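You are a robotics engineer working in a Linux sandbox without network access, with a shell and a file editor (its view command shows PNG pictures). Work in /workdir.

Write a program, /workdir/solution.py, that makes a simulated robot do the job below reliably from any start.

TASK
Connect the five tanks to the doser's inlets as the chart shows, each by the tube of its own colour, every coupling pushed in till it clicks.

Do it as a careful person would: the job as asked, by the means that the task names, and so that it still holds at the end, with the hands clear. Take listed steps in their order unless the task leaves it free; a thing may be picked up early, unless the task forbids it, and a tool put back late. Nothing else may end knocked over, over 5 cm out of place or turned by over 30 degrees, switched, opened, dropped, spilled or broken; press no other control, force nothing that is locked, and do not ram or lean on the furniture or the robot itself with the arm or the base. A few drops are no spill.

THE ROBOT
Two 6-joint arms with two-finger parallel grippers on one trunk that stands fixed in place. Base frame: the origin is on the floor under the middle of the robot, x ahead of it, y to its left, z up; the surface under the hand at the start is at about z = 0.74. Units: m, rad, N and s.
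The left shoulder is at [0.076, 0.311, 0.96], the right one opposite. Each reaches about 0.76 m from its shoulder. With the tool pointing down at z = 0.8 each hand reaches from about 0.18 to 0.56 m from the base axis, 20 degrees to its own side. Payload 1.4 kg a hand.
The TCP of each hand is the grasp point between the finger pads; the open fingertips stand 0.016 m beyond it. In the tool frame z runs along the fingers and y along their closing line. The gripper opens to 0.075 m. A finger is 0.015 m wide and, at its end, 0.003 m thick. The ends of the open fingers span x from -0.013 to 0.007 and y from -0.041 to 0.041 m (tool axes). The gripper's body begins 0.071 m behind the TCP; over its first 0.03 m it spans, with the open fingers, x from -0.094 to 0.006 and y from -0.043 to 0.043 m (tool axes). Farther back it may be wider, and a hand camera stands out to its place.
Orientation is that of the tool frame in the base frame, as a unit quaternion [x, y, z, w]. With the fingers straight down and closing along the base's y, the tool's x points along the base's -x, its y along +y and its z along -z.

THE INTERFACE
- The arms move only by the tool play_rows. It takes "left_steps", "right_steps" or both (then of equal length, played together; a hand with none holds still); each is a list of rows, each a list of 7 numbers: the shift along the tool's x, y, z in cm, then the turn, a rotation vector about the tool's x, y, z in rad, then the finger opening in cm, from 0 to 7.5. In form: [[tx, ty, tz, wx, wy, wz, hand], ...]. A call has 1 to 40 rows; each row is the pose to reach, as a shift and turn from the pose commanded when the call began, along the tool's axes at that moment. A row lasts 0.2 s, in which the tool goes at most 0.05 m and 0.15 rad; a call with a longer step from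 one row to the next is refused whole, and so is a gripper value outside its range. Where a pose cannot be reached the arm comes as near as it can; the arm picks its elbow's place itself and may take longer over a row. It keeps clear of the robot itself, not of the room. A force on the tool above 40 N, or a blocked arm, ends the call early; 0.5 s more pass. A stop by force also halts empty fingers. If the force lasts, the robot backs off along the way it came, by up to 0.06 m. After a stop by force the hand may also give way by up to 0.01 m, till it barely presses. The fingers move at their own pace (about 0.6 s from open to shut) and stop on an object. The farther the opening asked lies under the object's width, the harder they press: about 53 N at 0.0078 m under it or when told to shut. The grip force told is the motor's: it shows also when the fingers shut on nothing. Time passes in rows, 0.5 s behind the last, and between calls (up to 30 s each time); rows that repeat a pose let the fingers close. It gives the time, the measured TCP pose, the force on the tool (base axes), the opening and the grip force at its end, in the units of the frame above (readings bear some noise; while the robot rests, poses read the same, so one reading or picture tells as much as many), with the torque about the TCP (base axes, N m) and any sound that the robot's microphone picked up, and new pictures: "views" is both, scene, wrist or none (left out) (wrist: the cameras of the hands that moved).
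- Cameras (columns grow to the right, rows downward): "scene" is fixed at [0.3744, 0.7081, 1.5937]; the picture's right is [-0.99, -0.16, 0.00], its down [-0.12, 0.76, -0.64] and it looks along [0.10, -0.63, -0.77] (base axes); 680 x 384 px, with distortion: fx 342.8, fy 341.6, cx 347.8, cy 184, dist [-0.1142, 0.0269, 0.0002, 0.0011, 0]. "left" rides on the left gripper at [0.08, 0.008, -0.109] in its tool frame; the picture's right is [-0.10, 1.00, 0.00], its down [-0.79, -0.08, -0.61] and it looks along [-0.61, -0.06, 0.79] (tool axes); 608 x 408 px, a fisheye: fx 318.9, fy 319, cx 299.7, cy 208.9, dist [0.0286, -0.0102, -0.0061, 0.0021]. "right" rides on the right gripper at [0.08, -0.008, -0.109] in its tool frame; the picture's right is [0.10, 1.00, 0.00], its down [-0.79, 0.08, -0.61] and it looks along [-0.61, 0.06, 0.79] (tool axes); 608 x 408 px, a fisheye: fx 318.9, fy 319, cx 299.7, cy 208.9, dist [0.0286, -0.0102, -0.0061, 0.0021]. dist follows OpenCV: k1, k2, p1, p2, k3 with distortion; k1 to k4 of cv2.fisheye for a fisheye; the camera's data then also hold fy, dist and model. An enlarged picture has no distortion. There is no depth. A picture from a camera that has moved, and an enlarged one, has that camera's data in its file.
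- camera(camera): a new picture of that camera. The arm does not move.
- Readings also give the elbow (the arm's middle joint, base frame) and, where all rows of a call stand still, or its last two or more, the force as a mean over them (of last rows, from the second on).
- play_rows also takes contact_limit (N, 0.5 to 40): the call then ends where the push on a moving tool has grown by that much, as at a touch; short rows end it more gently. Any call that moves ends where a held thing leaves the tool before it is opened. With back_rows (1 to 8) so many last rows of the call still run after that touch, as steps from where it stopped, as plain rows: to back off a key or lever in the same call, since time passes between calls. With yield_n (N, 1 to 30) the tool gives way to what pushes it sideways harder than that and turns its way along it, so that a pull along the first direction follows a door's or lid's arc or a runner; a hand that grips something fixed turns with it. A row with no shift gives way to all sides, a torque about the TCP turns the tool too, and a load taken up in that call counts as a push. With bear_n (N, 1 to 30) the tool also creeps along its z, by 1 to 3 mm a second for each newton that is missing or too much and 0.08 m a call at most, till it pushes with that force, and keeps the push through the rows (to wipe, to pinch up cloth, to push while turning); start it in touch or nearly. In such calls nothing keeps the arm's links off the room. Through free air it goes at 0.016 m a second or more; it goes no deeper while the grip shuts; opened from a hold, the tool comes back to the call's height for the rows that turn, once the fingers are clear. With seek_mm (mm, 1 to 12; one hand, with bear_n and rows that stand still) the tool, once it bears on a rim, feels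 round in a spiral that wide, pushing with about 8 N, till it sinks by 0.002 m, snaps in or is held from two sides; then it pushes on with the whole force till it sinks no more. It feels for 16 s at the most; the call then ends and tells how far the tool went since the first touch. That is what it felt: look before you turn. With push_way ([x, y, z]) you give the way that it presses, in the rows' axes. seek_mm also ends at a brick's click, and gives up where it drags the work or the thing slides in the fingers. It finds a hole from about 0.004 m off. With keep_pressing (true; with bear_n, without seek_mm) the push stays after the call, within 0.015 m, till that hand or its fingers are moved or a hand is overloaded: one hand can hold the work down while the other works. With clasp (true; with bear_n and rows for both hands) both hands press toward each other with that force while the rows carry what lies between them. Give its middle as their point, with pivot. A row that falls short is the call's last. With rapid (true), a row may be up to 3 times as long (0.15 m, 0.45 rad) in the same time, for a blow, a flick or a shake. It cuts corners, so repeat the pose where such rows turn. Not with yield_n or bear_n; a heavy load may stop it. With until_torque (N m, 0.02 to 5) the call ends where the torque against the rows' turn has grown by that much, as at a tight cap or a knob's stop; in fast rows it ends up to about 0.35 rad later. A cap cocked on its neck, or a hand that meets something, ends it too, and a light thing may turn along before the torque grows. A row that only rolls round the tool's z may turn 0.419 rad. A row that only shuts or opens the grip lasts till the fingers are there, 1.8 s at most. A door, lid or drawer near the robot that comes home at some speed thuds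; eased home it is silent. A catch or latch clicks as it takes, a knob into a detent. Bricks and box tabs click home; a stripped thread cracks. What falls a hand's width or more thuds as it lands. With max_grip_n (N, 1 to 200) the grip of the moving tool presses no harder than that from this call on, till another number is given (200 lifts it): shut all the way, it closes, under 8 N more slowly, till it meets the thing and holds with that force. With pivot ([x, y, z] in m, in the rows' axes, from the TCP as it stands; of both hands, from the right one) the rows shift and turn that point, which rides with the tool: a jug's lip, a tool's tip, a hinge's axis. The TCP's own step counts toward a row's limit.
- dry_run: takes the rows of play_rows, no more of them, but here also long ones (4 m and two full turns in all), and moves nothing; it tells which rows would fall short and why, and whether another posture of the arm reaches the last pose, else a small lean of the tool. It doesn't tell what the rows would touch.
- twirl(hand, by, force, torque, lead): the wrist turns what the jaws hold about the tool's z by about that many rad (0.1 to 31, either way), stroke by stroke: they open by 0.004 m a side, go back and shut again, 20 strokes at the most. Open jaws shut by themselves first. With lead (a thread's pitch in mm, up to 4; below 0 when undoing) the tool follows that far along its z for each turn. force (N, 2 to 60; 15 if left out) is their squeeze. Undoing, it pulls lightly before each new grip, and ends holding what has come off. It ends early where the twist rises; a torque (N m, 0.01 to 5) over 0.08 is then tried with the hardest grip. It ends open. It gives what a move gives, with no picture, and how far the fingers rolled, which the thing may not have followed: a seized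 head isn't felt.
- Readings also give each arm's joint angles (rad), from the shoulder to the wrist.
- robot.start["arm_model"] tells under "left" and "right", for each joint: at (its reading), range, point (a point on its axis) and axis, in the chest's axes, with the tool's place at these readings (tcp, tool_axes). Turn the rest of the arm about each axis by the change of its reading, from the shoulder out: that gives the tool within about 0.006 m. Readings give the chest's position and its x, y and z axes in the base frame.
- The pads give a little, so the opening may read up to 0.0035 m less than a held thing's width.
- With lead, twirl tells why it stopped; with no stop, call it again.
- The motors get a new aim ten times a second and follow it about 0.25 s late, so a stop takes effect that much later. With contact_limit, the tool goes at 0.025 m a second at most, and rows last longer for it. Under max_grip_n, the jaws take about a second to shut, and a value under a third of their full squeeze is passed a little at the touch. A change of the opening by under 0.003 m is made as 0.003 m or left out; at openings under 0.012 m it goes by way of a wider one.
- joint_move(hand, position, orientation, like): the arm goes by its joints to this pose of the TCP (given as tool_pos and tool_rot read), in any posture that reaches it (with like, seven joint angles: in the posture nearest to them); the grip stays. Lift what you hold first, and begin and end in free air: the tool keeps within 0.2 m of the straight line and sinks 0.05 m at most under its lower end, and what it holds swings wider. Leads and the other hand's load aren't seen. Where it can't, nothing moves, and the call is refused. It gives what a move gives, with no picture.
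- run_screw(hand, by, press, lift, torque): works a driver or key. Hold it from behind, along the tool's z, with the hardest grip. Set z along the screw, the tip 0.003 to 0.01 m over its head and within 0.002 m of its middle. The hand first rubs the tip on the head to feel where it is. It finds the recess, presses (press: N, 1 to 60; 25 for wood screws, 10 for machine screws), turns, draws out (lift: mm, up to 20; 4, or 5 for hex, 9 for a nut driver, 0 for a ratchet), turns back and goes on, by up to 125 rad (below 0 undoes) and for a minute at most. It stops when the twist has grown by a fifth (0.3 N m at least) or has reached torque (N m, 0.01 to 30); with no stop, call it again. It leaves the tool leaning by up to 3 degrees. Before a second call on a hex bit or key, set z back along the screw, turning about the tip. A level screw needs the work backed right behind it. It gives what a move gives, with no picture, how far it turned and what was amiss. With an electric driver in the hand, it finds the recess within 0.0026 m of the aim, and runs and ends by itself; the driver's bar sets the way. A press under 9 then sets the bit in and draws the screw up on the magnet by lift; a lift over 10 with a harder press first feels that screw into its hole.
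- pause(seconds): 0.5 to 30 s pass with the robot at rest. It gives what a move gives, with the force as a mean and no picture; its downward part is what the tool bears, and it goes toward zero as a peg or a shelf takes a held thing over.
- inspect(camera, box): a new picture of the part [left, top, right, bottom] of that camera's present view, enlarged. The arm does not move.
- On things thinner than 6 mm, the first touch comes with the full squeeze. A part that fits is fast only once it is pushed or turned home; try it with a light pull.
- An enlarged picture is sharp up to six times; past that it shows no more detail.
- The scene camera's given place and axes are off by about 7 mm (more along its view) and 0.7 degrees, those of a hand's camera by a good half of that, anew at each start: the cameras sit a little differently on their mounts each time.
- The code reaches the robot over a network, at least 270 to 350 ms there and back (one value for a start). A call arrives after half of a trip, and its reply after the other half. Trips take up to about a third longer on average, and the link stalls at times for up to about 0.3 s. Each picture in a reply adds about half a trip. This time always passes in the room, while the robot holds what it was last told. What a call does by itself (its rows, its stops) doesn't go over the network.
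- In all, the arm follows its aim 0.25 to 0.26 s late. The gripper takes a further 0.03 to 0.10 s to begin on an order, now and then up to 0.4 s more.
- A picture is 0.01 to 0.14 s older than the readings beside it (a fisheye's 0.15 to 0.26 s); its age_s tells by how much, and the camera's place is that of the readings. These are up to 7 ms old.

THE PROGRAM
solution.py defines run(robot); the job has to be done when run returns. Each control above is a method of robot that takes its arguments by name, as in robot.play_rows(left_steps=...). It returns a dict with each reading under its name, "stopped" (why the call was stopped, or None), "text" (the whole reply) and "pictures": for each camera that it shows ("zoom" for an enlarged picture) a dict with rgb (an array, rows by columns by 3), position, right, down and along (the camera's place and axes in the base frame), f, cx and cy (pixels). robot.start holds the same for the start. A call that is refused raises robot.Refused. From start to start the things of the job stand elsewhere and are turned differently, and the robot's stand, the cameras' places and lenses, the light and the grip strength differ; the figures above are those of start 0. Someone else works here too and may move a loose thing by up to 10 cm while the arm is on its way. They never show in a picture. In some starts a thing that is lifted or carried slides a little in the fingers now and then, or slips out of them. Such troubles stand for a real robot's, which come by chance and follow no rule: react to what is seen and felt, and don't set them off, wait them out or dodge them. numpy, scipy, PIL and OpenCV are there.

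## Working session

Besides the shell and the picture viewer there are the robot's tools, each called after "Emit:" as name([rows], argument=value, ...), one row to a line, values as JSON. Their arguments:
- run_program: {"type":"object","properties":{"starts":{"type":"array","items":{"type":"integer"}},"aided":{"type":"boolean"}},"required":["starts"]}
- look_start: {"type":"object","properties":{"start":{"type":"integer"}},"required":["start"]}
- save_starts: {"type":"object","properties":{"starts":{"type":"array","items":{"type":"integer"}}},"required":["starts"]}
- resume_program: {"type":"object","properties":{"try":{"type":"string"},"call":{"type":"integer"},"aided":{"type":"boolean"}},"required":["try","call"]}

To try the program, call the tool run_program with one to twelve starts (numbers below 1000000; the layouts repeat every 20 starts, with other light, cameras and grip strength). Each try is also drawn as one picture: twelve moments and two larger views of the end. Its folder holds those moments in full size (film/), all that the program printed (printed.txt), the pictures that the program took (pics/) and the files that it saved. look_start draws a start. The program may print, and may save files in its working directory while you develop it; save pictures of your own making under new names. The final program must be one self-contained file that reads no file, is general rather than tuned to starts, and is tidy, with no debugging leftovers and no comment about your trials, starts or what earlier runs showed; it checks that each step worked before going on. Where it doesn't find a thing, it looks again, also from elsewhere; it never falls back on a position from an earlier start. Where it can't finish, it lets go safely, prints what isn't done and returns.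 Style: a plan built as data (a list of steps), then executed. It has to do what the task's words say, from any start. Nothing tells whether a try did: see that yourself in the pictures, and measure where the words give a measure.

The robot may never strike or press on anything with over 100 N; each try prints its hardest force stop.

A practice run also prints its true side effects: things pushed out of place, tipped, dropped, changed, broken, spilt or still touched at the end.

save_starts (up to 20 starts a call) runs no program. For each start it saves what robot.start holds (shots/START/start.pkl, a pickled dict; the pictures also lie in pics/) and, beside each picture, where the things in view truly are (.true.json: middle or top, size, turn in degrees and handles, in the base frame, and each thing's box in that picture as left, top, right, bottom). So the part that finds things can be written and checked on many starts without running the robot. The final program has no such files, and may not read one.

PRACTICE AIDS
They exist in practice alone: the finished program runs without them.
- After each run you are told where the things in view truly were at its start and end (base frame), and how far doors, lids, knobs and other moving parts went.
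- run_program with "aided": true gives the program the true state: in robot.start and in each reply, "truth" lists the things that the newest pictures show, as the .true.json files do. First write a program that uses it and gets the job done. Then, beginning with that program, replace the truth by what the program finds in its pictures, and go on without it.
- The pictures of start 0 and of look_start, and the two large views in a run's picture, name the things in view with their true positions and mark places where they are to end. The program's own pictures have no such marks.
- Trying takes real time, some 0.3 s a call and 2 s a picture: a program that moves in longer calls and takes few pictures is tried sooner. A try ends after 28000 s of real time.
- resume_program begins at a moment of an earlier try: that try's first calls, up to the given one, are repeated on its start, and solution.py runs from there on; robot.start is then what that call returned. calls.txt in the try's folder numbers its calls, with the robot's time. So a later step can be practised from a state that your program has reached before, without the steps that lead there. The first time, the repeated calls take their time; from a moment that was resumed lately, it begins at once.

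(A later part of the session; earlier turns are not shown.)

```bash
cd /workdir; cat src/h_job.py
```

```text
# ----------------------------------------------------------------- the job

class Job:
    """The steps of the job. Each checks itself and raises Trouble if it did not work."""

    def __init__(self, robot):
        self.rig = Rig(robot)
        self.arms = self.rig.arms
        self.bench = self.digits = self.table = None
        self.clicked, self.failed, self.tries = set(), [], Counter()
        self.setbacks = 0

    @property
    def holding(self):
        return [arm for arm in self.arms if arm.held]

    def rise(self, arms, height, pace=0.04):
        """Takes hands that are lower straight up and away from the panels."""
        goals = {arm: arm.pose() for arm in arms if arm.pose()[2] < height - 0.01}
        for pose in goals.values():
            pose[[0, 2]] = min(pose[0], self.bench.face - 0.06), height
        if goals:
            self.rig.reach(goals, pace)

    def travel(self, goals):
        """Brings empty hands to their poses by way of the free air over the tubes."""
        self.rise(goals, 0.88)
        above = {arm: pose.copy() for arm, pose in goals.items()}
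        for pose in above.values():
            pose[[0, 2]] = min(pose[0], self.bench.face - 0.10), max(pose[2], 0.88)
        self.rig.reach(above)
        self.rig.move(goals, 0.03)

    def parking(self, arm):
        return pose_of([self.bench.face - 0.14, np.clip(self.bench.middle, -0.05, 0.05) + arm.side * 0.4, 0.95])

    def find_sockets(self):
        self.bench, views = survey(self.rig)
        rack = self.bench.rows["rack"]
        shares = sum(label_colours(view, rack.sockets) for view in views if view.arm is self.arms[0])
        for number, index in zip(*linear_sum_assignment(-shares)):
            self.bench.numbers[list(COLOURS)[index], "rack"] = number
        self.digits = inlet_digits(self.bench.rows["doser"], views)

    def read_chart(self):
        arm, bench, numbers = self.arms[1], self.bench, {}
        middle = np.array([bench.face + 0.33, bench.middle, 1.0])
        for back, aside, height in CHART_VIEWS:
            self.rig.reach({arm: pose_of([bench.face - back, bench.middle + aside, height], 0, 60 * DEG)})
            for colour, shape in chart_lines(self.rig.zoom(arm, middle - 0.05 * Y, 0.5), middle).items():
                if (self.digits @ shape).max() > 0.9:
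                    numbers[colour, "doser"] = (self.digits @ shape).argmax()
            if len(set(numbers.values())) == len(COLOURS):
                return bench.numbers.update(numbers)
        raise Trouble("the chart could not be read")

    def map_table(self):
        bench, views = self.bench, []
        back, shifts = TABLE_VIEWS[self.setbacks % len(TABLE_VIEWS)]
        self.rise(self.arms, 0.9)
        for arm in self.arms:
            arm.opening = 0.075
        for shift in shifts:
            self.rig.reach({arm: pose_of([bench.face - back, bench.middle + shift + arm.side * 0.22, 0.97], 0, -2 * DEG)
                            for arm in self.arms})
            views += self.rig.look(self.arms)
            views += [self.rig.zoom(arm, np.array([bench.face - 0.11, arm.pose()[1], TABLE]), 0.29) for arm in self.arms]
        self.table = TableMap(bench, views, self.table)

    def take(self, grasps, stray=0.02):
        """Aims each hand at its end, which may lie that far from where it is expected, and grips it."""
        rig, expected = self.rig, {arm: grasp.point for arm, grasp in grasps.items()}
        for arm, grasp in grasps.items():
            arm.opening = grasp.opening
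        self.travel({arm: grasps[arm].pose(HOVER) if arm in grasps else self.parking(arm)
                     for arm in self.arms if not arm.held})
        for size, height in ((min(0.05 + 2 * stray, 0.19), HOVER), (0.07, 0.02)):
            for arm, grasp in grasps.items():
                self.failed.append(expected[arm])
                sight = sight_tube if grasp.reach else sight_sleeve
                grasp.point, yaw = sight(rig.zoom(arm, grasp.point, size), grasp.colour, grasp.point, grasp.yaw, size)
                if np.linalg.norm(grasp.point - expected[arm]) > stray or not grasp.turn_to(yaw, arm, self.bench):
                    raise Trouble(f"the {grasp.colour} tube has moved")
                self.failed.pop()
            rig.move({arm: grasp.pose(height) for arm, grasp in grasps.items()}, 0.02)
            rig.settle({arm: grasp.pose(height) for arm, grasp in grasps.items()}, 0.0015, 2)
        rig.lower({arm: grasp.pose() for arm, grasp in grasps.items()})
        rig.grip({arm: 0.0 for arm in grasps})
        for arm, grasp in grasps.items():
            arm.held = grasp
        if all(arm.holds for arm in grasps):
            rig.move({arm: grasp.pose(0.02) for arm, grasp in grasps.items()}, 0.015)
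        if missed := [arm for arm in grasps if not arm.holds]:
            self.failed += [expected[arm] for arm in missed]
            self.put_down({arm: grasp.pose() for arm, grasp in grasps.items()})
            raise Trouble(f"the {missed[0].name} hand missed its tube")

    def put_down(self, poses):
        """Lowers the held ends onto the table and lets go of them."""
        self.rig.lower(poses)
        self.rig.grip({arm: arm.held.opening + 0.002 for arm in poses})
        for arm in poses:
            arm.held = None
        self.rig.reach({arm: pose + pose_of(HOVER * Z) for arm, pose in poses.items()}, 0.02)

    def check_hold(self):
        for arm in self.holding:
            if not arm.holds:
                raise Trouble(f"the {arm.name} hand has lost the {arm.held.colour} tube")

    def span(self):
        """The length of the tube between the two hands."""
        return TUBE_LENGTH - sum(arm.held.reach for arm in self.holding)

    def shift(self, arm, goal, height):
        """Draws or swings the held end to another place, that high over the table."""
        self.rig.reach({arm: arm.held.pose(height)}, 0.015)
        self.rig.reach({arm: goal + pose_of(height * Z)}, 0.012)
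        self.check_hold()
        self.put_down({arm: goal})

    def sweep(self, arm, first, last):
        """Sets the shut fingertips down at a panel's foot and draws them along the table, with what lies there."""
        rig, arm.opening = self.rig, 0.0
        self.travel({arm: first + pose_of([-0.012, 0, 0.03]), rig.other(arm): self.parking(rig.other(arm))})
        rig.move({arm: first + pose_of([-0.002, 0, 0.018])}, 0.005)
        rig.settle({arm: first + pose_of(0.014 * Z)})
        # A fingertip that catches on the panel goes on a little farther from it.
        for back in (0.0, 0.0015, 0.003):
            rig.run(rig.lines({arm: first - pose_of([back, 0, 0.014])}, 0.0025), contact_limit=6)
            if arm.pose()[2] < first[2] + 0.004:
                break
        rig.move({arm: last + pose_of(np.clip(arm.pose()[2] - first[2], -0.005, 0) * Z)}, 0.008)
        rig.move({arm: last + pose_of([0.005, 0, HOVER])}, 0.02)

    def lay(self):
        """Lays the held tube straight, with its ends free and beside the loops."""
        for arm in self.holding:
            if arm.held.stem and arm.locate(arm.held.stem[0])[0] > self.bench.face - 0.015:
                self.rig.move({arm: arm.pose() - pose_of(0.04 * X)}, 0.01)
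        places = {arm: laying_place(arm, self.table) for arm in self.holding}
        poses = {arm: carrying(arm, arm.held, self.bench, place, arm.side * 90 * DEG) for arm, place in places.items()}
        self.rise(self.holding, TABLE + 0.15, 0.025)
        for height in (0.15, 0.03):
            self.rig.reach({arm: pose + pose_of(height * Z) for arm, pose in poses.items()}, 0.015)
        self.put_down(poses)

    def lift(self):
        """Draws the tube out from under the loops and takes it up, so that whatever lies on it slides off."""
        if len(self.holding) == 1:
            return self.rise(self.holding, 0.86)
        middle = np.mean([arm.held.point[1] for arm in self.holding])
        for back, height, share, yaw in LIFT:
            goals = {}
            for arm in self.holding:
                x, y = min(arm.held.point[0], self.bench.face - back), middle + arm.side * share * self.span() / 2
                goals[arm] = carrying(arm, arm.held, self.bench, np.array([x, y, height]), arm.side * yaw * DEG)
            self.rig.move(goals, 0.02)
            self.check_hold()

    def regrasp(self, arm):
        """Puts one end down, with the other hand following, and takes its sleeve ready for plugging."""
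        rig, other = self.rig, self.rig.other(arm)
        back, share = RESTS[self.tries["regrasp", arm, arm.held.colour] % len(RESTS)]
        self.tries["regrasp", arm, arm.held.colour] += 1
        down, again = resting_place(arm, self.table, back)
        for height in (0.15, 0.03):
            goals = {arm: down.pose(height)}
            if other.held:
                point = down.point - share * self.span() * heading(down.yaw)
                goals[other] = carrying(other, other.held, self.bench, np.r_[point[:2], TABLE + 0.08 + 0.6 * height],
                                        down.yaw - arm.side * np.pi)
            rig.reach(goals, 0.025)
        self.check_hold()
        self.put_down({arm: down.pose()})
        self.take({arm: again}, 0.085)

    def ready(self, arm, colour, back, height):
        """The pose that holds the stem's tip that far before its socket and that high over it."""
        row = self.bench.rows[ROW_OF[arm.name]]
        point = self.bench.socket(colour, row.kind) - back * row.inward + height * Z
        return placing(HELD, point - (SLEEVE_HALF + STEM) * row.inward, row.yaw, PLUG_TILT)

    def present(self):
        """Turns both ends to their sockets, high enough for the loop to clear the table, and looks how they are held."""
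        self.rise(self.holding, 0.90, 0.025)
        for height in (0.15, 0.0):
            self.rig.move({arm: self.ready(arm, arm.held.colour, 0.03, height) for arm in self.holding}, 0.025)
            self.check_hold()
        for arm in self.holding:
            arm.held.stem = sight_stem(self.rig.zoom(arm, arm.locate(HELD), 0.055), arm.held.colour)
            if (arm.held.stem[0] - HELD) @ AHEAD < SLEEVE_HALF + STEM - 0.0055:
                raise Trouble(f"the {arm.name} fingers would meet the face before the coupling is home")

    def press(self, arm, tip, point, tilt, forces, afresh):
        """Presses the stem's tip at a point with one force after another; afresh, it first draws back and comes in
        straight. Each joint is commanded as far beyond its place as friction and the force hold it back."""
        row = self.bench.rows[ROW_OF[arm.name]]
        goal = arm.solve(placing(tip, point, row.yaw, tilt), arm.q)
        slope = arm.jacobian(goal, point)
        advance = np.linalg.solve(slope, np.r_[row.inward, 0, 0, 0])
        bend = slope[:3].T @ (row.inward - SLANT * Z) / STIFFNESS
        lead = 0.7 * FRICTION * np.where(advance < 0, -1, 1)
        stops = [goal + lead + bend * force for force in forces]
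        if afresh:
            stops[:0] = [goal - 0.013 * advance - 2 * lead] * 2 + list(goal + lead - np.outer([9, 6, 3, 0, 0], advance) / 1000)
        return "snap" in self.rig.run({arm: stops})["text"]

    def aim(self, arm):
        """Touches the face under the hole, where the camera sees over the sleeve. Gives the hole at the depth at
        which the stem's tip meets the face, the stem as it is seen then, and how far from its aim the tip comes to
        rest."""
        rig, colour, row = self.rig, arm.held.colour, self.bench.rows[ROW_OF[arm.name]]
        socket = self.bench.socket(colour, row.kind)
        (tip, tilt), dip, drift = arm.held.stem, DIP, np.zeros(3)
        for _ in range(7):
            point = socket + row.give * row.inward - dip * Z
            self.press(arm, tip, point - drift, tilt, TOUCH, True)
            miss = arm.locate(tip) - point
            deeper = miss @ row.inward
            drift += 0.7 * (miss - deeper * row.inward)
            if miss[2] < 0.003:
                row.give += deeper
                if abs(deeper) < 0.002:
                    view = rig.zoom(arm, socket - dip * Z / 2, 0.06)
                    hole = sight_hole(view, row, socket + row.give * row.inward)
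                    if hole is not None:
                        return hole, sight_stem(view, colour), drift
                    dip += 0.004
        raise Trouble(f"the {colour} hole in the {row.kind} is not found")

    def thrust(self, arm, tip, tilt, home, hole):
        """Pushes a stem that has found its hole till it clicks."""
        row = self.bench.rows[ROW_OF[arm.name]]
        for force, depth, rock in THRUSTS:
            if (arm.locate(tip) - hole) @ row.inward < depth or arm.width < SLEEVE_RADIUS:
                break
            if self.press(arm, tip, home, np.clip(tilt + rock * DEG, *TILTS), [0, TOUCH[-1], force, force, force, 0], False):
                return True
        return False

    def plug(self, arm):
        """Gets the stem into its hole, each touch making up for the miss of the one before, and pushes it home."""
        colour, row = arm.held.colour, self.bench.rows[ROW_OF[arm.name]]
        hole, stem, drift = self.aim(arm)
        aim, jams, stems = hole + 0.002 * row.inward - drift, 0, [stem]
        # If the two looks at the stem differ, it has slid or a reflection has misled one of them.
        if np.linalg.norm(stem[0] - arm.held.stem[0]) > 0.002:
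            stems = sorted([stem, arm.held.stem], key=lambda stem: abs(stem[1] - PLUG_TILT))
        for offset, (tip, tilt) in itertools.product(SEARCH @ [row.leftward, Z], stems):
            clicked = self.press(arm, tip, aim + offset, tilt, TOUCH, True)
            home, miss = aim + offset + 0.011 * row.inward, hole + offset - arm.locate(tip)
            if clicked or self.thrust(arm, tip, tilt, home, hole):
                self.clicked.add((colour, row.kind))
                self.bench.plugged.add((colour, row.kind))
                self.press(arm, tip, home, np.clip(arm.pose()[4], *TILTS), [TOUCH[-1], 20, 20, 0, 0], False)
                return self.let_go(arm)
            self.check_hold()
            jams += (arm.locate(tip) - hole) @ row.inward > 0.005
            if jams > 2:
                break
            aim = aim + 0.7 * (miss - row.inward * (miss @ row.inward))
        raise Trouble(f"the {colour} coupling did not click into the {row.kind}")

    def let_go(self, arm):
        self.rig.grip({arm: 0.026})
        arm.held = None
        away = arm.pose()
        away[:3] -= 0.05 * axes_of(away)[:, 2] - 0.02 * Z
        self.rig.move({arm: away}, 0.015)

    def check_couplings(self):
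        """Looks from above at every coupling that has clicked; gives the steps for what is still to be done."""
        bench, steps = self.bench, []
        for arm in self.arms:
            row, other = bench.rows[ROW_OF[arm.name]], self.rig.other(arm)
            gaps = {colour: None for colour in COLOURS if (colour, row.kind) in self.clicked}
            for aside in (0.0, 0.06, -0.06):
                if unseen := [colour for colour, gap in gaps.items() if gap is None]:
                    above = pose_of([bench.face - 0.03, row.middle[1] + arm.side * aside, 0.97], 0, 20 * DEG)
                    self.travel({arm: arm.nearest(above), other: self.parking(other)})
                    self.rig.call("pause", seconds=1)
                    for colour in unseen:
                        socket = bench.socket(colour, row.kind)
                        gaps[colour] = sight_gap(self.rig.zoom(arm, socket - 0.02 * row.inward, 0.08), colour, row, socket)
            seen = {colour: gap for colour, gap in gaps.items() if gap is not None}
            bench.plugged = {pair for pair in bench.plugged if pair[1] != row.kind} | {(colour, row.kind) for colour in seen}
            usual = np.median(list(seen.values())) if len(seen) > 2 else np.inf
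            steps += [("push_home", arm, colour, gap - usual) for colour, gap in seen.items()
                      if gap - usual > 0.0016 and self.tries["push", arm, colour] < 2]
        if steps or len(bench.connected) < len(COLOURS):
            return steps + PLAN[2:-1]

    def push_home(self, arm, colour, gap):
        """Grips a coupling that sits loose in its socket and pushes it in."""
        rig, row = self.rig, self.bench.rows[ROW_OF[arm.name]]
        self.tries["push", arm, colour] += 1
        arm.opening, pose = 0.03, self.ready(arm, colour, gap - STEM + 0.002, 0.0)
        self.travel({arm: pose + pose_of([-0.02, 0, 0.04]), rig.other(arm): self.parking(rig.other(arm))})
        rig.move({arm: pose}, 0.01)
        rig.settle({arm: pose})
        rig.grip({arm: 0.0})
        tip = HELD + (SLEEVE_HALF + STEM) * AHEAD
        if arm.width > SLEEVE_RADIUS:
            self.thrust(arm, tip, PLUG_TILT, arm.locate(tip) + gap * row.inward, arm.locate(tip) - STEM * row.inward)
        self.let_go(arm)

    def park(self):
        self.travel({arm: self.parking(arm) for arm in self.arms})

    def recover(self):
        """The steps that lead on after a setback."""
        self.setbacks += 1
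        for arm in self.holding:
            if not arm.holds:
                arm.held = replace(arm.held, reach=0.025, stem=None) if arm.width > 0.002 else None
        if self.digits is None:
            return list(PLAN)
        if len(self.bench.numbers) < 2 * len(COLOURS):
            return PLAN[1:]
        return [("lay",), *PLAN[-2:]] if self.holding else PLAN[-2 if self.setbacks % 3 == 2 else 2:]

    def give_up(self):
        """Lets go of the tube where it does no harm, takes the hands away and tells what is not done."""
        self.recover()
        with suppress(Trouble):
            if self.holding:
                self.lay()
        with suppress(Trouble):
            self.rig.grip({arm: 0.03 for arm in self.arms})
            if self.bench:
                self.park()
        print("Not done:", ", ".join(f"the {colour} tube at the {kind}" for colour in COLOURS for kind in PITCH
                                     if not self.bench or (colour, kind) not in self.bench.plugged) or "the last check")

    def plan_sweep(self):
        """The step that gets an end off the foot of a panel, while no loop is in the way yet."""
        for arm, tube in itertools.product(self.arms, self.table.tubes.values()):
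            if arm.side in tube.loose and self.tries["sweep", arm, tube.colour] < 3 and (poses := sweeping(arm, tube, self.bench)):
                self.tries["sweep", arm, tube.colour] += 1
                return [("sweep", arm, *poses)]

    def plan_shift(self, cost, hard, tangled):
        """The steps that untwist two tubes or get an end into the open, if that is worth it. Tangled tubes are
        shifted even without a clear gain, because lifting one would carry the other off the table."""
        options = []
        for arm, tube in itertools.product(self.arms, self.table.tubes.values()):
            count = self.tries["shift", arm, tube.colour]
            if grasp := cost > 1.2 and count < 3 and len(tube.loose) == 2 and best_grasp(arm, tube, self.table, self.failed, False):
                after, goal = best_shift(arm, grasp, self.table, hard)
                height = np.clip(tube.free(arm.side) / 4000, 0.02, 0.05) + 0.35 * grasp.reach
                if self.bench.shut_in(grasp.point):
                    height = 0.02
                gain = (cost - after) * (0.6 if grasp.reach else 1) - 0.2 * grasp.cost - count + 6 * (tube.colour in tangled)
                options.append((gain, arm, grasp, goal, height))
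        if options := [option for option in options if option[0] > 0.7]:
            _, arm, grasp, goal, height = max(options, key=lambda option: option[0])
            self.tries["shift", arm, grasp.colour] += 1
            return [("take", {arm: grasp}), ("shift", arm, goal, height)]

    def plan_connection(self, grasps):
        """The steps that connect a tube."""
        if not all(grasps.values()):
            raise Trouble("no tube can be taken")
        return [("take", grasps), ("lift",), *[("regrasp", arm) for arm in grasps if not grasps[arm].tilt],
                ("present",), *[("plug", arm) for arm in grasps]]

    def choose(self):
        """The steps for the next tube."""
        lines = {colour: tube.line for colour, tube in self.table.tubes.items()}
        covers = [(upper, lower) for upper, lower, _ in self.table.covers]
        if len(self.bench.connected) == len(COLOURS):
            return []
        if not lines:
            raise Trouble("no loose tube is seen")
        if steps := self.plan_sweep():
            return steps + [("map_table",), ("choose",)]
        if begun := {colour: lines[colour] for colour, _ in self.bench.plugged if colour in lines}:
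            lines, covers = begun, []
        grasps, hard = {}, []
        while True:
            (first, *_), cost = best_order(self.bench, lines, covers, hard)
            if first in grasps:
                break
            tube = self.table.tubes[first]
            grasps[first] = {arm: best_grasp(arm, tube, self.table, self.failed, True) for arm in self.arms if arm.side in tube.loose}
            hard += [(first, tube.spot(arm.side, 0)[0], grasp.cost if grasp else 60)
                     for arm, grasp in grasps[first].items() if not grasp or grasp.cost > 5]
        tangled = {colour for pair in covers if pair[1] == first for colour in pair}
        steps = (not begun and self.plan_shift(cost, hard, tangled)) or self.plan_connection(grasps[first])
        return steps + [("map_table",), ("choose",)]
```

```bash
cd /workdir; cat src/d_bench.py src/e_map.py src/g_grasp.py src/g_order.py src/i_run.py
```

```text
# --------------------------------------------------------------- the bench

class Bench:
    """The rack, the doser and the couplings that are plugged into them."""

    def __init__(self, rows):
        self.rows = rows
        self.face, self.middle, _ = np.mean([row.middle for row in rows.values()], 0)
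        self.numbers = {}
        self.plugged = set()

    def socket(self, colour, kind):
        return self.rows[kind].sockets[self.numbers[colour, kind]]

    def boxes(self):
        """Each solid thing as its row and its least and greatest depth, side and height."""
        for kind, row in self.rows.items():
            for near, far, half, top in BODIES[kind]:
                yield row, np.array([near, -half, TABLE]), np.array([far, half, top])
        for colour, kind in self.plugged:
            row = self.rows[kind]
            socket = row.local(self.socket(colour, kind))
            yield row, socket - [0.055, SLEEVE_RADIUS, SLEEVE_RADIUS], socket + [0, SLEEVE_RADIUS, SLEEVE_RADIUS]

    def depth(self, colour, points):
        """How far points lie inside the loop that this tube makes when connected: two legs and a half circle."""
        left, right = (self.socket(colour, kind)[1] for kind in PITCH)
        radius = (left - right) / 2
        beyond = self.face - points[..., 0] - (TUBE_LENGTH + 0.03 - np.pi * radius) / 2
        return radius - np.hypot(points[..., 1] - (left + right) / 2, np.maximum(beyond, 0))

    def hindrance(self, colour, points):
        """The cost of having to take sleeves at these points once this tube is connected."""
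        depth, near = self.depth(colour, points), np.interp(self.face - points[..., 0], (0.06, 0.10), (1, 0))
        return (8 + 4 * near) * np.clip(depth / 0.035 + 1 + near, 0, 1) + 20 * np.maximum(depth, 0)

    def shut_in(self, point):
        """How far a point would have to go to be clear of the loops that are there."""
        return max([0.0] + [self.depth(colour, point) + 0.01 for colour in self.connected])

    def foot(self, point):
        """How far a point lies before the foot of a panel; 1 if it lies beside both."""
        return min((-row.local(point)[0] for row in self.rows.values() if abs(row.local(point)[1]) < 0.165), default=1.0)

    def holds(self, point):
        """Whether an end may be put down there."""
        return 0.04 < self.face - point[0] < 0.185 and SIDE_LIMITS[0] < point[1] < self.middle + SIDE_LIMITS[1]

    def strains(self, colour, point):
        """Whether the tube would pull at a coupling that is plugged in if its other sleeve lay there."""
        return any(np.linalg.norm(self.socket(colour, kind) - 0.03 * X - point) > TUBE_LENGTH - 0.055
                   for kind in PITCH if (colour, kind) in self.plugged)

    @property
    def connected(self):
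        return [colour for colour in COLOURS if all((colour, kind) in self.plugged for kind in PITCH)]

    def clearance(self, arm, pose, opening, margin):
        """How far the hand stays from solid things; below zero also where its joints lack that margin."""
        if not arm.reaches(pose, margin):
            return -1.0
        q = arm.solve(pose)
        points, reckoned = (hand_points(arm, frame, opening) for frame in (arm.frame(q), arm.chain(q)))
        least = (reckoned[:, 0] - np.interp(reckoned[:, 2], *TRUNK)).min()
        for row, low, high in self.boxes():
            out = np.abs(row.local(points) - (low + high) / 2) - (high - low) / 2
            least = min(least, (np.linalg.norm(np.maximum(out, 0), axis=1) + np.minimum(out.max(1), 0)).min())
        return least

    def hides(self, eye, points):
        hidden = np.zeros(points.shape[:-1], bool)
        for row, low, high in itertools.islice(self.boxes(), sum(map(len, BODIES.values()))):
            start, ray = row.local(eye), row.local(points) - row.local(eye) + 1e-9
            cuts = (np.array([low - [0, 0.005, 0], high + 0.005]) - start)[:, None, None] / ray
            hidden |= cuts.min(0).max(-1) < np.minimum(cuts.max(0).min(-1), 1.001)
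        return hidden


def hand_points(arm, frame, opening):
    """Points on the outside of the fingers, the gripper, the camera and the wrist's motor. The fingers count as
    thinner toward their tips than they are, since a fingertip may slide down a panel."""
    place, tool, axes, _ = frame
    sections = np.r_[np.linspace([0.016, -0.013, opening / 2 - 0.004], [-0.071, -0.094, 0.043], 10),
                     np.linspace([-0.085, -0.094, 0.043], [-0.14, -0.094, 0.043], 4)]
    local = [[x, side * half, z] for z, front, half in sections
             for x in np.linspace(front, 0.007, 5) for side in (-1, 0, 1)]
    local += [arm.mount[0] + [0.012, side * 0.015, 0] for side in (-1, 0, 1)]
    wrist = place + tool @ [-0.044, 0, -0.1665]
    outward = axes[4] * np.sign(axes[4] @ (wrist - arm.point[0]))
    angles = np.arange(10) * np.pi / 5
    ring = 0.03 * (np.outer(np.cos(angles), tool[:, 2]) + np.outer(np.sin(angles), np.cross(outward, tool[:, 2])))
    return np.concatenate([place + np.array(local) @ tool.T, *[wrist + out * outward + ring for out in np.linspace(0, 0.1, 5)]])


def survey(rig):
    """Finds the two rows of sockets and calibrates the arms on them."""
    views, found = [], []

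    def look_from(poses):
        rig.reach(dict(zip(rig.arms, poses)))
        for view in rig.look(rig.arms):
            views.append(view)
            found.extend((view, *row) for row in socket_rows(view, dark_spots(view)))

    rig.confirm(rig.arms)
    rig.grip({arm: 0.075 for arm in rig.arms})
    for x, y, z, tilt in SEARCH_VIEWS:
        look_from([pose_of([x, y + arm.side * 0.175, z], 0, tilt * DEG) for arm in rig.arms])
        if {kind for _, kind, _, _ in found} == set(PITCH):
            break
    else:
        raise Trouble("the rack and the doser were not both found")
    middles = [np.median([places[2] for _, k, places, _ in found if k == kind], 0) for kind in PITCH]
    for spots in CALIBRATION_VIEWS:
        look_from([pose_of([middle[0] - back, middle[1] + y, z], yaw * DEG, tilt * DEG)
                   for middle, (back, y, z, yaw, tilt) in zip(middles, spots)])
    rows, miss = calibrate(rig.arms, views, found)
    if miss > 1.0:
        raise Trouble("the arms could not be calibrated")
    return Bench(rows), views


# --------------------------------------------------------------- the tubes

class Tube:
    """A tube as it lies: its line from the left sleeve to the right one, a point for each millimetre."""

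    def __init__(self, colour, line, loose, breaks):
        self.colour, self.line, self.loose = colour, line, loose
        self.breaks = breaks  # each colour that hides this tube, and where it begins and ends to do so

    def place(self, side, point):
        """How many millimetres from one sleeve's middle the line passes the point."""
        return np.linalg.norm(self.line[::side] - point, axis=1).argmin()

    def free(self, side):
        """How many millimetres of this end have nothing lying on them."""
        return min((self.place(side, point) for _, *points in self.breaks for point in points), default=len(self.line))

    def spot(self, side, reach):
        """The point that far from one sleeve's middle, and the yaw of the way to that end."""
        line, k = self.line[::side], int(reach * 1000)
        way = line[max(k - 12, 0)] - line[max(k + 12, 40)]
        return line[k].copy(), np.arctan2(way[1], way[0])


class TableMap:
    """The table from above, a cell for each millimetre, with the tubes that lie on it."""

    def __init__(self, bench, views, earlier=None):
        self.bench = bench
        self.corner = np.array([bench.face + 0.08, bench.middle + 0.56, TABLE + 0.005])
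        points = grid(self.corner, -X, -Y, np.arange(320) / 1000, np.arange(1160) / 1000)
        self.rgb, best = np.zeros(points.shape, np.float32), np.zeros(points.shape[:2])
        for view in views:
            near = view.sees(points) * (1 + 0.3 * (view is not view.whole)) / np.linalg.norm(points - view.eye, axis=2)
            better = (near > best) & ~bench.hides(view.eye, points)
            self.rgb[better], best[better] = view.sample(points)[better], near[better]
        self.labels = colour_labels(self.rgb)
        self.tubes = {colour: tube for colour in COLOURS if (tube := self.trace(colour))}
        self.covers = [(upper, lower, first) for lower, tube in self.tubes.items() for upper, first, last in tube.breaks
                       if self.passes(upper, first) or self.passes(upper, last)]
        # A crossing that a loop has come to hide is still there.
        self.covers += [(upper, lower, point) for upper, lower, point in (earlier.covers if earlier else ())
                        if self.passes(upper, point) and self.passes(lower, point)
                        and any(colour in bench.connected and np.linalg.norm(first - point) < 0.025
                                for colour, first, _ in self.tubes[lower].breaks)]

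    def passes(self, colour, point):
        return colour in self.tubes and np.linalg.norm(self.tubes[colour].line - point, axis=1).min() < 0.008

    def points(self, cells):
        return self.corner - np.c_[cells, np.zeros(len(cells))] / 1000

    def cells(self, points):
        cells = np.round((self.corner - points)[..., :2] * 1000).astype(int)
        return np.clip(cells, 0, np.array(self.labels.shape) - 1)

    def sleeves(self, own, count):
        thick, found = cv2.GaussianBlur(own.astype(np.float32), (0, 0), 5), []
        while len(found) < count and thick.max() > 0.55:
            row, column = np.unravel_index(thick.argmax(), thick.shape)
            near = np.argwhere(thick > 0.8 * thick.max())
            found.append(near[np.hypot(*(near - [row, column]).T) < 22].mean(0).round().astype(int))
            cv2.circle(thick, (int(column), int(row)), 35, 0, -1)
        return sorted(found, key=lambda cell: cell[1])

    def trace(self, colour):
        loose = [side for side, kind in ((1, "rack"), (-1, "doser")) if (colour, kind) not in self.bench.plugged]
        number = list(COLOURS).index(colour)
        own = self.labels == number
        ends = self.sleeves(own, len(loose))
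        if not loose or len(ends) < len(loose):
            return None
        if len(loose) == 1:
            fast = self.cells(self.bench.socket(colour, "doser" if loose == [1] else "rack") - 0.08 * X)
            ends = [ends[0], fast][::loose[0]]
        cost = np.where(self.labels >= 0, 5, 15) * (1 - cv2.GaussianBlur(own.astype(np.float32), (0, 0), 1.2)) + 1
        path = cheapest_path(cost, *ends)
        line = gaussian_filter1d(path.astype(float), 3, axis=0, mode="nearest")
        line[[0, -1]] = ends
        along = np.r_[0, np.linalg.norm(np.diff(line, axis=0), axis=1).cumsum()]
        line = np.transpose([np.interp(np.arange(along[-1]), along, part) for part in line.T])
        return Tube(colour, self.points(line), loose, self.breaks(path[32:-32], number)) if len(line) > 200 else None

    def breaks(self, path, number):
        """The other colours that show where a tube's own colour is broken."""
        found, labels = [], self.labels[tuple(path.T)]
        for first, last in np.flatnonzero(np.diff(np.r_[True, labels == number, True])).reshape(-1, 2):
            counts = np.bincount(labels[first:last] + 1, minlength=6)[1:]
            # At its edges a crossing tube blends with this one into the colour between theirs.
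            for way in (1, -1):
                counts[(number + way) % 5] -= 2 * (counts[(number + 2 * way) % 5] > 0)
            found += [(colour, *self.points(path[[first, last - 1]])) for colour, count in zip(COLOURS, counts) if count > 1]
        return found

    def foreign(self, colour):
        """Points of all other tubes and their couplings."""
        mask = ((self.labels >= 0) & (self.labels != list(COLOURS).index(colour))).astype(np.uint8)
        mask = cv2.morphologyEx(mask, cv2.MORPH_OPEN, np.ones((2, 2), np.uint8))
        for tube in (tube for tube in self.tubes.values() if tube.colour != colour):
            mask[tuple(self.cells(tube.line).T)] = 1
            for side in tube.loose:
                middle, yaw = tube.spot(side, 0)
                ends = self.cells(middle + np.outer([-SLEEVE_HALF - CONE, SLEEVE_HALF + STEM], heading(yaw)))
                cv2.line(mask, *ends[:, ::-1].tolist(), 1, 7)
        return self.points(np.argwhere(mask))


def cheapest_path(cost, start, end):
    number = np.arange(cost.size).reshape(cost.shape)
    pairs = [(number[:, 1:], number[:, :-1], 1), (number[1:], number[:-1], 1),
             (number[1:, 1:], number[:-1, :-1], 2 ** 0.5), (number[1:, :-1], number[:-1, 1:], 2 ** 0.5)]
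    one, other = (np.concatenate([pair[k].ravel() for pair in pairs]) for k in (0, 1))
    length = np.concatenate([np.full(pair[0].size, pair[2]) for pair in pairs])
    graph = coo_matrix((length * (cost.flat[one] + cost.flat[other]), (one, other)), (cost.size, cost.size))
    before = dijkstra(graph.tocsr(), False, number[tuple(end)], True)[1]
    path = [number[tuple(start)]]
    while before[path[-1]] >= 0:
        path.append(before[path[-1]])
    return np.transpose(np.unravel_index(path, cost.shape))


# ------------------------------------------------------------------ grasps

@dataclass
class Grasp:
    """A way to take one end of a tube from the table."""
    colour: str
    point: np.ndarray
    yaw: float
    reach: float = 0.0  # from the sleeve's middle along the tube
    flipped: bool = False  # the hand faces the tube's middle
    tilt: float = 0.0
    lean: float = 0.0
    opening: float = 0.034
    cost: float = 0.0
    stem: tuple = None  # once seen in the hand: the stem's tip in the tool frame, and the tilt that holds it level

    @property
    def radius(self):
        return TUBE_RADIUS if self.reach else SLEEVE_RADIUS

    def pose(self, height=0.0):
        """The hand's pose with the open fingers that high over the table."""
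        local = HELD if self.tilt else np.array([-0.002, 0, FINGERTIP - self.radius])
        yaw = (self.yaw + np.pi * self.flipped + np.pi) % (2 * np.pi) - np.pi
        pose = placing(local, self.point, yaw, self.tilt, self.lean)
        back = rot(Z * yaw) @ rot(X * self.lean) @ Z
        pose[:3] += back * (height + (self.opening / 2 + 0.003) * abs(np.tan(self.lean)))
        return pose

    def clearance(self, arm, bench, margin=0.12):
        """How far the hand stays from solid things on its way down; below zero if it cannot go there."""
        return min(bench.clearance(arm, self.pose(height), self.opening, margin) for height in (0, HOVER))

    def turn_to(self, yaw, arm, bench):
        """Takes that yaw or, since the fingers straighten an end as they close, one near it at which the hand fits."""
        for turn in (0, 8, -8, 16, -16, 24, -24):
            self.yaw = yaw + turn * DEG
            if self.clearance(arm, bench, 0) > -0.002:
                return True
        return False


def side_gap(foreign, point, yaw, length=0.016):
    """How far to the side of a point the nearest foreign thing lies."""
    along, aside = ((foreign - point) @ rot(Z * yaw))[:, :2].T
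    return np.abs(aside[np.abs(along) < length]).min(initial=0.05)


def best_grasp(arm, tube, table, failed, to_plug):
    """The grasp of this hand's end with the most room, away from the spots where one has failed."""
    bench, foreign, options = table.bench, table.foreign(tube.colour), []
    # An end inside a loop is pushed out from behind; taken up from there, the tube would wind round the loop.
    way_out = bench.shut_in(tube.spot(arm.side, 0)[0])
    least = way_out + 0.04 if way_out and not to_plug else 0.0
    for reach in (reach for reach in REACHES if least <= reach < (0.13 if to_plug else 0.25)):
        point, yaw = tube.spot(arm.side, reach)
        grasp = Grasp(tube.colour, point, yaw, reach)
        point[2] = TABLE + grasp.radius
        room = side_gap(foreign, point, yaw) - grasp.radius
        play = np.clip(min(room, bench.foot(point) - grasp.radius) / 2 - 0.0015, 0.0035, 0.009)
        grasp.opening = 2 * (grasp.radius + play)
        misses = sum(np.linalg.norm(point - spot) < 0.015 for spot in failed)
        grasp.cost = (15 * reach + (reach > 0) + 500 * max(0.012 - room, 0) + 1000 * max(0.006 - room, 0) + 3 * misses
                      + (12 if to_plug else 2) * (bench.shut_in(point) > 0))
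        # Leaning fingers stay higher the wider they are open; next to its sleeve a tube is raised enough for that.
        for flipped, lean in itertools.product((False, True), (0, 10, 18, 25)[:3 if not reach else 4 if reach < 0.05 else 2]):
            away = -np.sign(np.sin(yaw)) * (-1 if flipped else 1)
            options.append(replace(grasp, flipped=flipped, lean=away * lean * DEG,
                                   opening=2 * (grasp.radius + min(play, 0.011 - 0.00027 * lean)),
                                   cost=grasp.cost + 0.4 * flipped + (0.09 if reach else 0.05) * lean))
        if to_plug and not reach and not misses:
            options.append(replace(grasp, tilt=PLUG_TILT, cost=grasp.cost - 1))
    best = None
    for option in sorted(options, key=lambda option: option.cost):
        if best and option.cost >= best.cost:
            break
        clearance = option.clearance(arm, bench)
        option.cost += 200 * max(0.014 - clearance, 0)
        if clearance > 0.003 and not (best and best.cost < option.cost):
            best = option
    return best


def sweeping(arm, tube, bench):
    """If this hand's end lies at the foot of a panel: the pose in which the shut fingertips stand between it and the
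    panel, and the pose to which they sweep it."""
    gap = bench.foot(tube.spot(arm.side, 0)[0])
    for reach, (turn, *slopes), way in itertools.product(np.arange(0.03, 0.2, 0.01) if gap < FOOT else (), SWEEPS, (1, -1)):
        point, poses = tube.spot(arm.side, reach)[0], []
        for ahead, slope in zip((bench.foot(point), gap + 0.006 - 2 * FOOT), slopes):
            axes = rot(-Y * slope * DEG) @ rot(Z * way * turn * DEG) @ DOWN
            corners = SHUT_TIPS @ axes.T
            place = point[0] + ahead - corners[:, 0].max(), point[1], TABLE - corners[:, 2].min()
            poses.append(pose_of(place, *angles_of(axes)))
        behind = (poses[0][:3] + SHUT_TIPS @ axes_of(poses[0]).T)[:, 0].min() - point[0]
        if 0.001 < behind < 0.06 and all(bench.clearance(arm, pose + pose_of([-0.005, aside, up]), 0.008, 0.08) > 0.002
                                         for pose in poses for aside in (-0.008, 0.008) for up in (0, 0.03)):
            return poses[0] - pose_of(np.clip(behind / 2, 0.001, 0.005) * X), poses[1]


def resting_place(arm, table, liked):
    """A free spot, best that far before the face, where the held end can be put down and its sleeve taken again."""
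    bench, held, foreign, options = table.bench, arm.held, table.foreign(arm.held.colour), []
    for back, out, turn in itertools.product(np.arange(0.07, 0.185, 0.01), np.arange(0.2, 0.56, 0.02), (0, 12)):
        point = np.array([bench.face - back, bench.middle + arm.side * out, TABLE + SLEEVE_RADIUS])
        yaw = arm.side * (90 - turn) * DEG
        room = min(side_gap(foreign, point, yaw, 0.035), side_gap(foreign, point - held.reach * heading(yaw), yaw))
        cost = 200 * max(0.035 - room, 0) + 4 * out + 12 * abs(back - liked) + 0.04 * turn
        if SIDE_LIMITS[0] < point[1] < bench.middle + SIDE_LIMITS[1] and not bench.strains(held.colour, point):
            options.append((cost + 10 * max(0.34 - out, 0) * bool(bench.plugged), point, yaw))
    for _, point, yaw in sorted(options, key=lambda option: option[0]):
        again = Grasp(held.colour, point, yaw, tilt=PLUG_TILT)
        down = replace(held, point=point - held.reach * heading(yaw) + (held.radius - SLEEVE_RADIUS) * Z,
                       yaw=yaw, lean=0.0)
        inner = replace(again, point=point - 0.02 * heading(yaw), yaw=yaw + arm.side * 8 * DEG)
        if min(grasp.clearance(arm, bench) for grasp in (inner, again, down)) > 0.012:
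            return down, again
    raise Trouble(f"there is no place to put the {held.colour} tube down")


def laying_place(arm, table):
    """A free spot for the held end, near its line, that none of the other tubes' loops will run round."""
    bench, held, foreign, options = table.bench, arm.held, table.foreign(arm.held.colour), []
    sockets = [bench.socket(colour, kind)[1] for colour in COLOURS if colour != held.colour for kind in PITCH]
    y, yaw = (min(sockets) + max(sockets)) / 2 + arm.side * (TUBE_LENGTH / 2 - 0.004), arm.side * 90 * DEG
    for kind in PITCH:
        if (held.colour, kind) in bench.plugged:
            y = bench.socket(held.colour, kind)[1] + arm.side * (TUBE_LENGTH - 0.09)
    for back in np.arange(0.06, 0.186, 0.003):
        point = np.array([bench.face - back, y, TABLE + held.radius])
        room = min(side_gap(foreign, point, yaw, 0.03), side_gap(foreign, point - held.reach * heading(yaw), yaw))
        cost = 200 * max(0.026 - room, 0) + 12 * abs(point[0] - held.point[0]) + 60 * max(0.075 - back, back - 0.17, 0)
        options.append((cost, point - held.reach * heading(yaw)))
    return min(options, key=lambda option: option[0])[1]


def carrying(arm, held, bench, point, yaw, leeway=np.inf):
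    """The pose that holds the grasped point there with the end at that yaw, or as near to both as the arm can."""
    ways = itertools.product(range(-90, 91, 10), range(-6, 15), (0, 10, -10))
    for change, turn, shift, lean in sorted((abs(way[0]) + 12 * abs(way[1]) + abs(way[2]) / 2, *way) for way in ways):
        if change > leeway:
            break
        pose = replace(held, point=point + X * shift / 100, yaw=yaw + turn * DEG, lean=lean * DEG).pose()
        if bench.clearance(arm, pose, 2 * held.radius, 0.08) > 0.012:
            return pose
    raise Trouble(f"the {arm.name} hand cannot carry its end to {point.round(2)}")


# --------------------------------------------------------------- the order

def knots(covers):
    """How many of the pairs (upper, lower) belong to tubes that lie, by way of others or not, on each other."""
    above = set(covers)
    for via in COLOURS:
        above |= {(top, bottom) for top, one in above for other, bottom in above if one == other == via}
    return sum((lower, upper) in above for upper, lower in covers)


def best_order(bench, lines, covers, hard):
    """The order in which the tubes get least in each other's way, and its cost. A tube that lies on another would be
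    carried off with it. A sleeve is hard to grip beside another tube, at the foot of a panel or inside a loop; hard
    lists the colour, place and cost of ends that are known to be so."""
    colours = list(lines)
    points = np.array([line[np.linspace(0, len(line) - 1, 60).astype(int)] for line in lines.values()])
    ends, thickness = points[:, [0, -1]], np.r_[[SLEEVE_RADIUS] * 2, [TUBE_RADIUS] * 56, [SLEEVE_RADIUS] * 2]
    back = bench.face - ends[..., 0]
    cramped = ((back < 0.026) & (np.abs(ends[..., 1] - bench.middle) < 0.33)).sum(1)
    gaps = (np.linalg.norm(ends[:, :, None, None] - points, axis=4) - thickness).min(3)
    # The price of taking the tube of each row before that of each column.
    price = np.clip(500 * (0.018 - gaps), 0, 4).sum(1) + 0.5 * cramped + 0.05 * (back.sum(1) > back.sum(1)[:, None])
    for upper, lower in covers:
        price[colours.index(lower), colours.index(upper)] += 20
    known = np.array([sum(cost for which, point, cost in hard if which == colour and np.linalg.norm(pair - point, axis=1).min() < 0.03)
                      for colour, pair in zip(colours, ends)]) / 2
    turns = np.arange(len(lines))
    orders = np.array(list(itertools.permutations(turns)))
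    # An end that a loop would shut in can be shifted before that, unless a tube lies against it till then.
    against = (gaps.transpose(2, 0, 1) < 0.014) & (turns != turns[:, None])[..., None]
    stuck = np.logical_or.accumulate(against[orders[:, ::-1]], axis=1)[:, ::-1]
    shut = np.array([bench.hindrance(colour, ends) for colour in colours])[orders]
    shut *= np.where(stuck, 1, 0.7 / (1 + turns)[:, None, None])
    costs = ((price[orders] + shut.sum(3)) * (orders.argsort(1)[:, None] > turns[:, None])).sum((1, 2)) + known[orders[:, 0]]
    always = 10 * knots(covers) + 4 * cramped.sum() + known.sum()
    always += sum(bench.hindrance(colour, ends).sum() for colour in bench.connected)
    return [colours[k] for k in orders[costs.argmin()]], costs.min() + always


def lies_on(piece, tube):
    """Whether a piece of tube, laid down from its last point to its first, comes to lie on that tube."""
    x, y = tube.line[tube.line[:, 1].argsort(), :2].T
    beside = (piece[:, 1] > y[0] - 0.02) & (piece[:, 1] < y[-1] + 0.02)
    aside = piece[:, 0] - np.interp(piece[:, 1], y, x)
    close = (beside & (np.abs(aside) < 0.005))[:2 * len(piece) // 3]
    return close.any() or (beside.any() and aside[beside][0] * aside[beside][-1] < 0)


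def best_shift(arm, grasp, table, hard):
    """Where the grasped end is best drawn or swung to: the cost of the order then, and the hand's pose there."""
    bench, tube, foreign = table.bench, table.tubes[grasp.colour], table.foreign(grasp.colour)
    line, lines = tube.line[::arm.side], {colour: other.line for colour, other in table.tubes.items()}
    pivot = int(np.clip(tube.free(arm.side) - 12, 20, min(280 + 600 * grasp.reach, len(line) - 170)))
    covers = [(upper, lower, tube.place(arm.side, point) if upper == tube.colour else pivot)
              for upper, lower, point in table.covers]
    drag = 0.005 + 0.003 * sum(tube.colour in cover[:2] for cover in covers)
    options = []
    for turn, pull in itertools.product(np.arange(-28, 29, 2) * DEG, range(0, 170, 15)):
        yaw = arm.side * 90 * DEG + turn
        piece = line[pivot] + np.outer(np.arange(pivot + pull, 0, -1) / 1000, heading(yaw))
        swung = abs(np.cross(unit(line[0] - line[pivot]), piece[0] - line[0])[2]) > 0.025
        hand = np.r_[(piece[0] - grasp.reach * heading(yaw))[:2], grasp.point[2]]
        depths = [bench.depth(colour, np.array([grasp.point, hand])) for colour in bench.connected]
        if (not bench.holds(piece[0]) or (swung and (pivot < 1000 * grasp.reach + 30 or bench.shut_in(grasp.point)))
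                or not (swung or pull > 15) or any(start > 0 and end < -0.04 or start < 0 < end for start, end in depths)):
            continue
        after = [(upper, lower) for upper, lower, place in covers if place >= pivot or not swung]
        after += [(tube.colour, other.colour) for other in table.tubes.values() if other is not tube
                  and lies_on(piece, other) and (swung or (tube.colour, other.colour) not in after)]
        # The far end may or may not follow.
        costs = [best_order(bench, lines | {tube.colour: np.r_[piece, line[pivot:len(line) - drawn]]}, after, hard)[1]
                 for drawn in {0, pull}]
        cost = (0.8 * max(costs) + 0.2 * min(costs)
                + 100 * max(0.02 - side_gap(foreign, piece[0], yaw, 0.03), 0) + 4 * abs(piece[0, 0] - line[0, 0])
                + drag * pull + 0.3 * abs(turn) + 20 * max(piece[0, 0] + 0.06 - bench.face, 0))
        options.append((cost, hand, yaw))
    for cost, hand, yaw in sorted(options, key=lambda option: option[0])[:60]:
        with suppress(Trouble):
            return cost, carrying(arm, grasp, bench, hand, yaw, 25)
    return np.inf, None


def run(robot):
    job, plan = Job(robot), list(PLAN)
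    while plan:
        name, *arguments = plan.pop(0)
        try:
            plan[:0] = getattr(job, name)(*arguments) or []
        except Trouble as trouble:
            print(f"Setback in {name}: {trouble}.")
            if job.setbacks == SETBACKS:
                return job.give_up()
            plan = job.recover()
    print("All five tubes are connected.")
```

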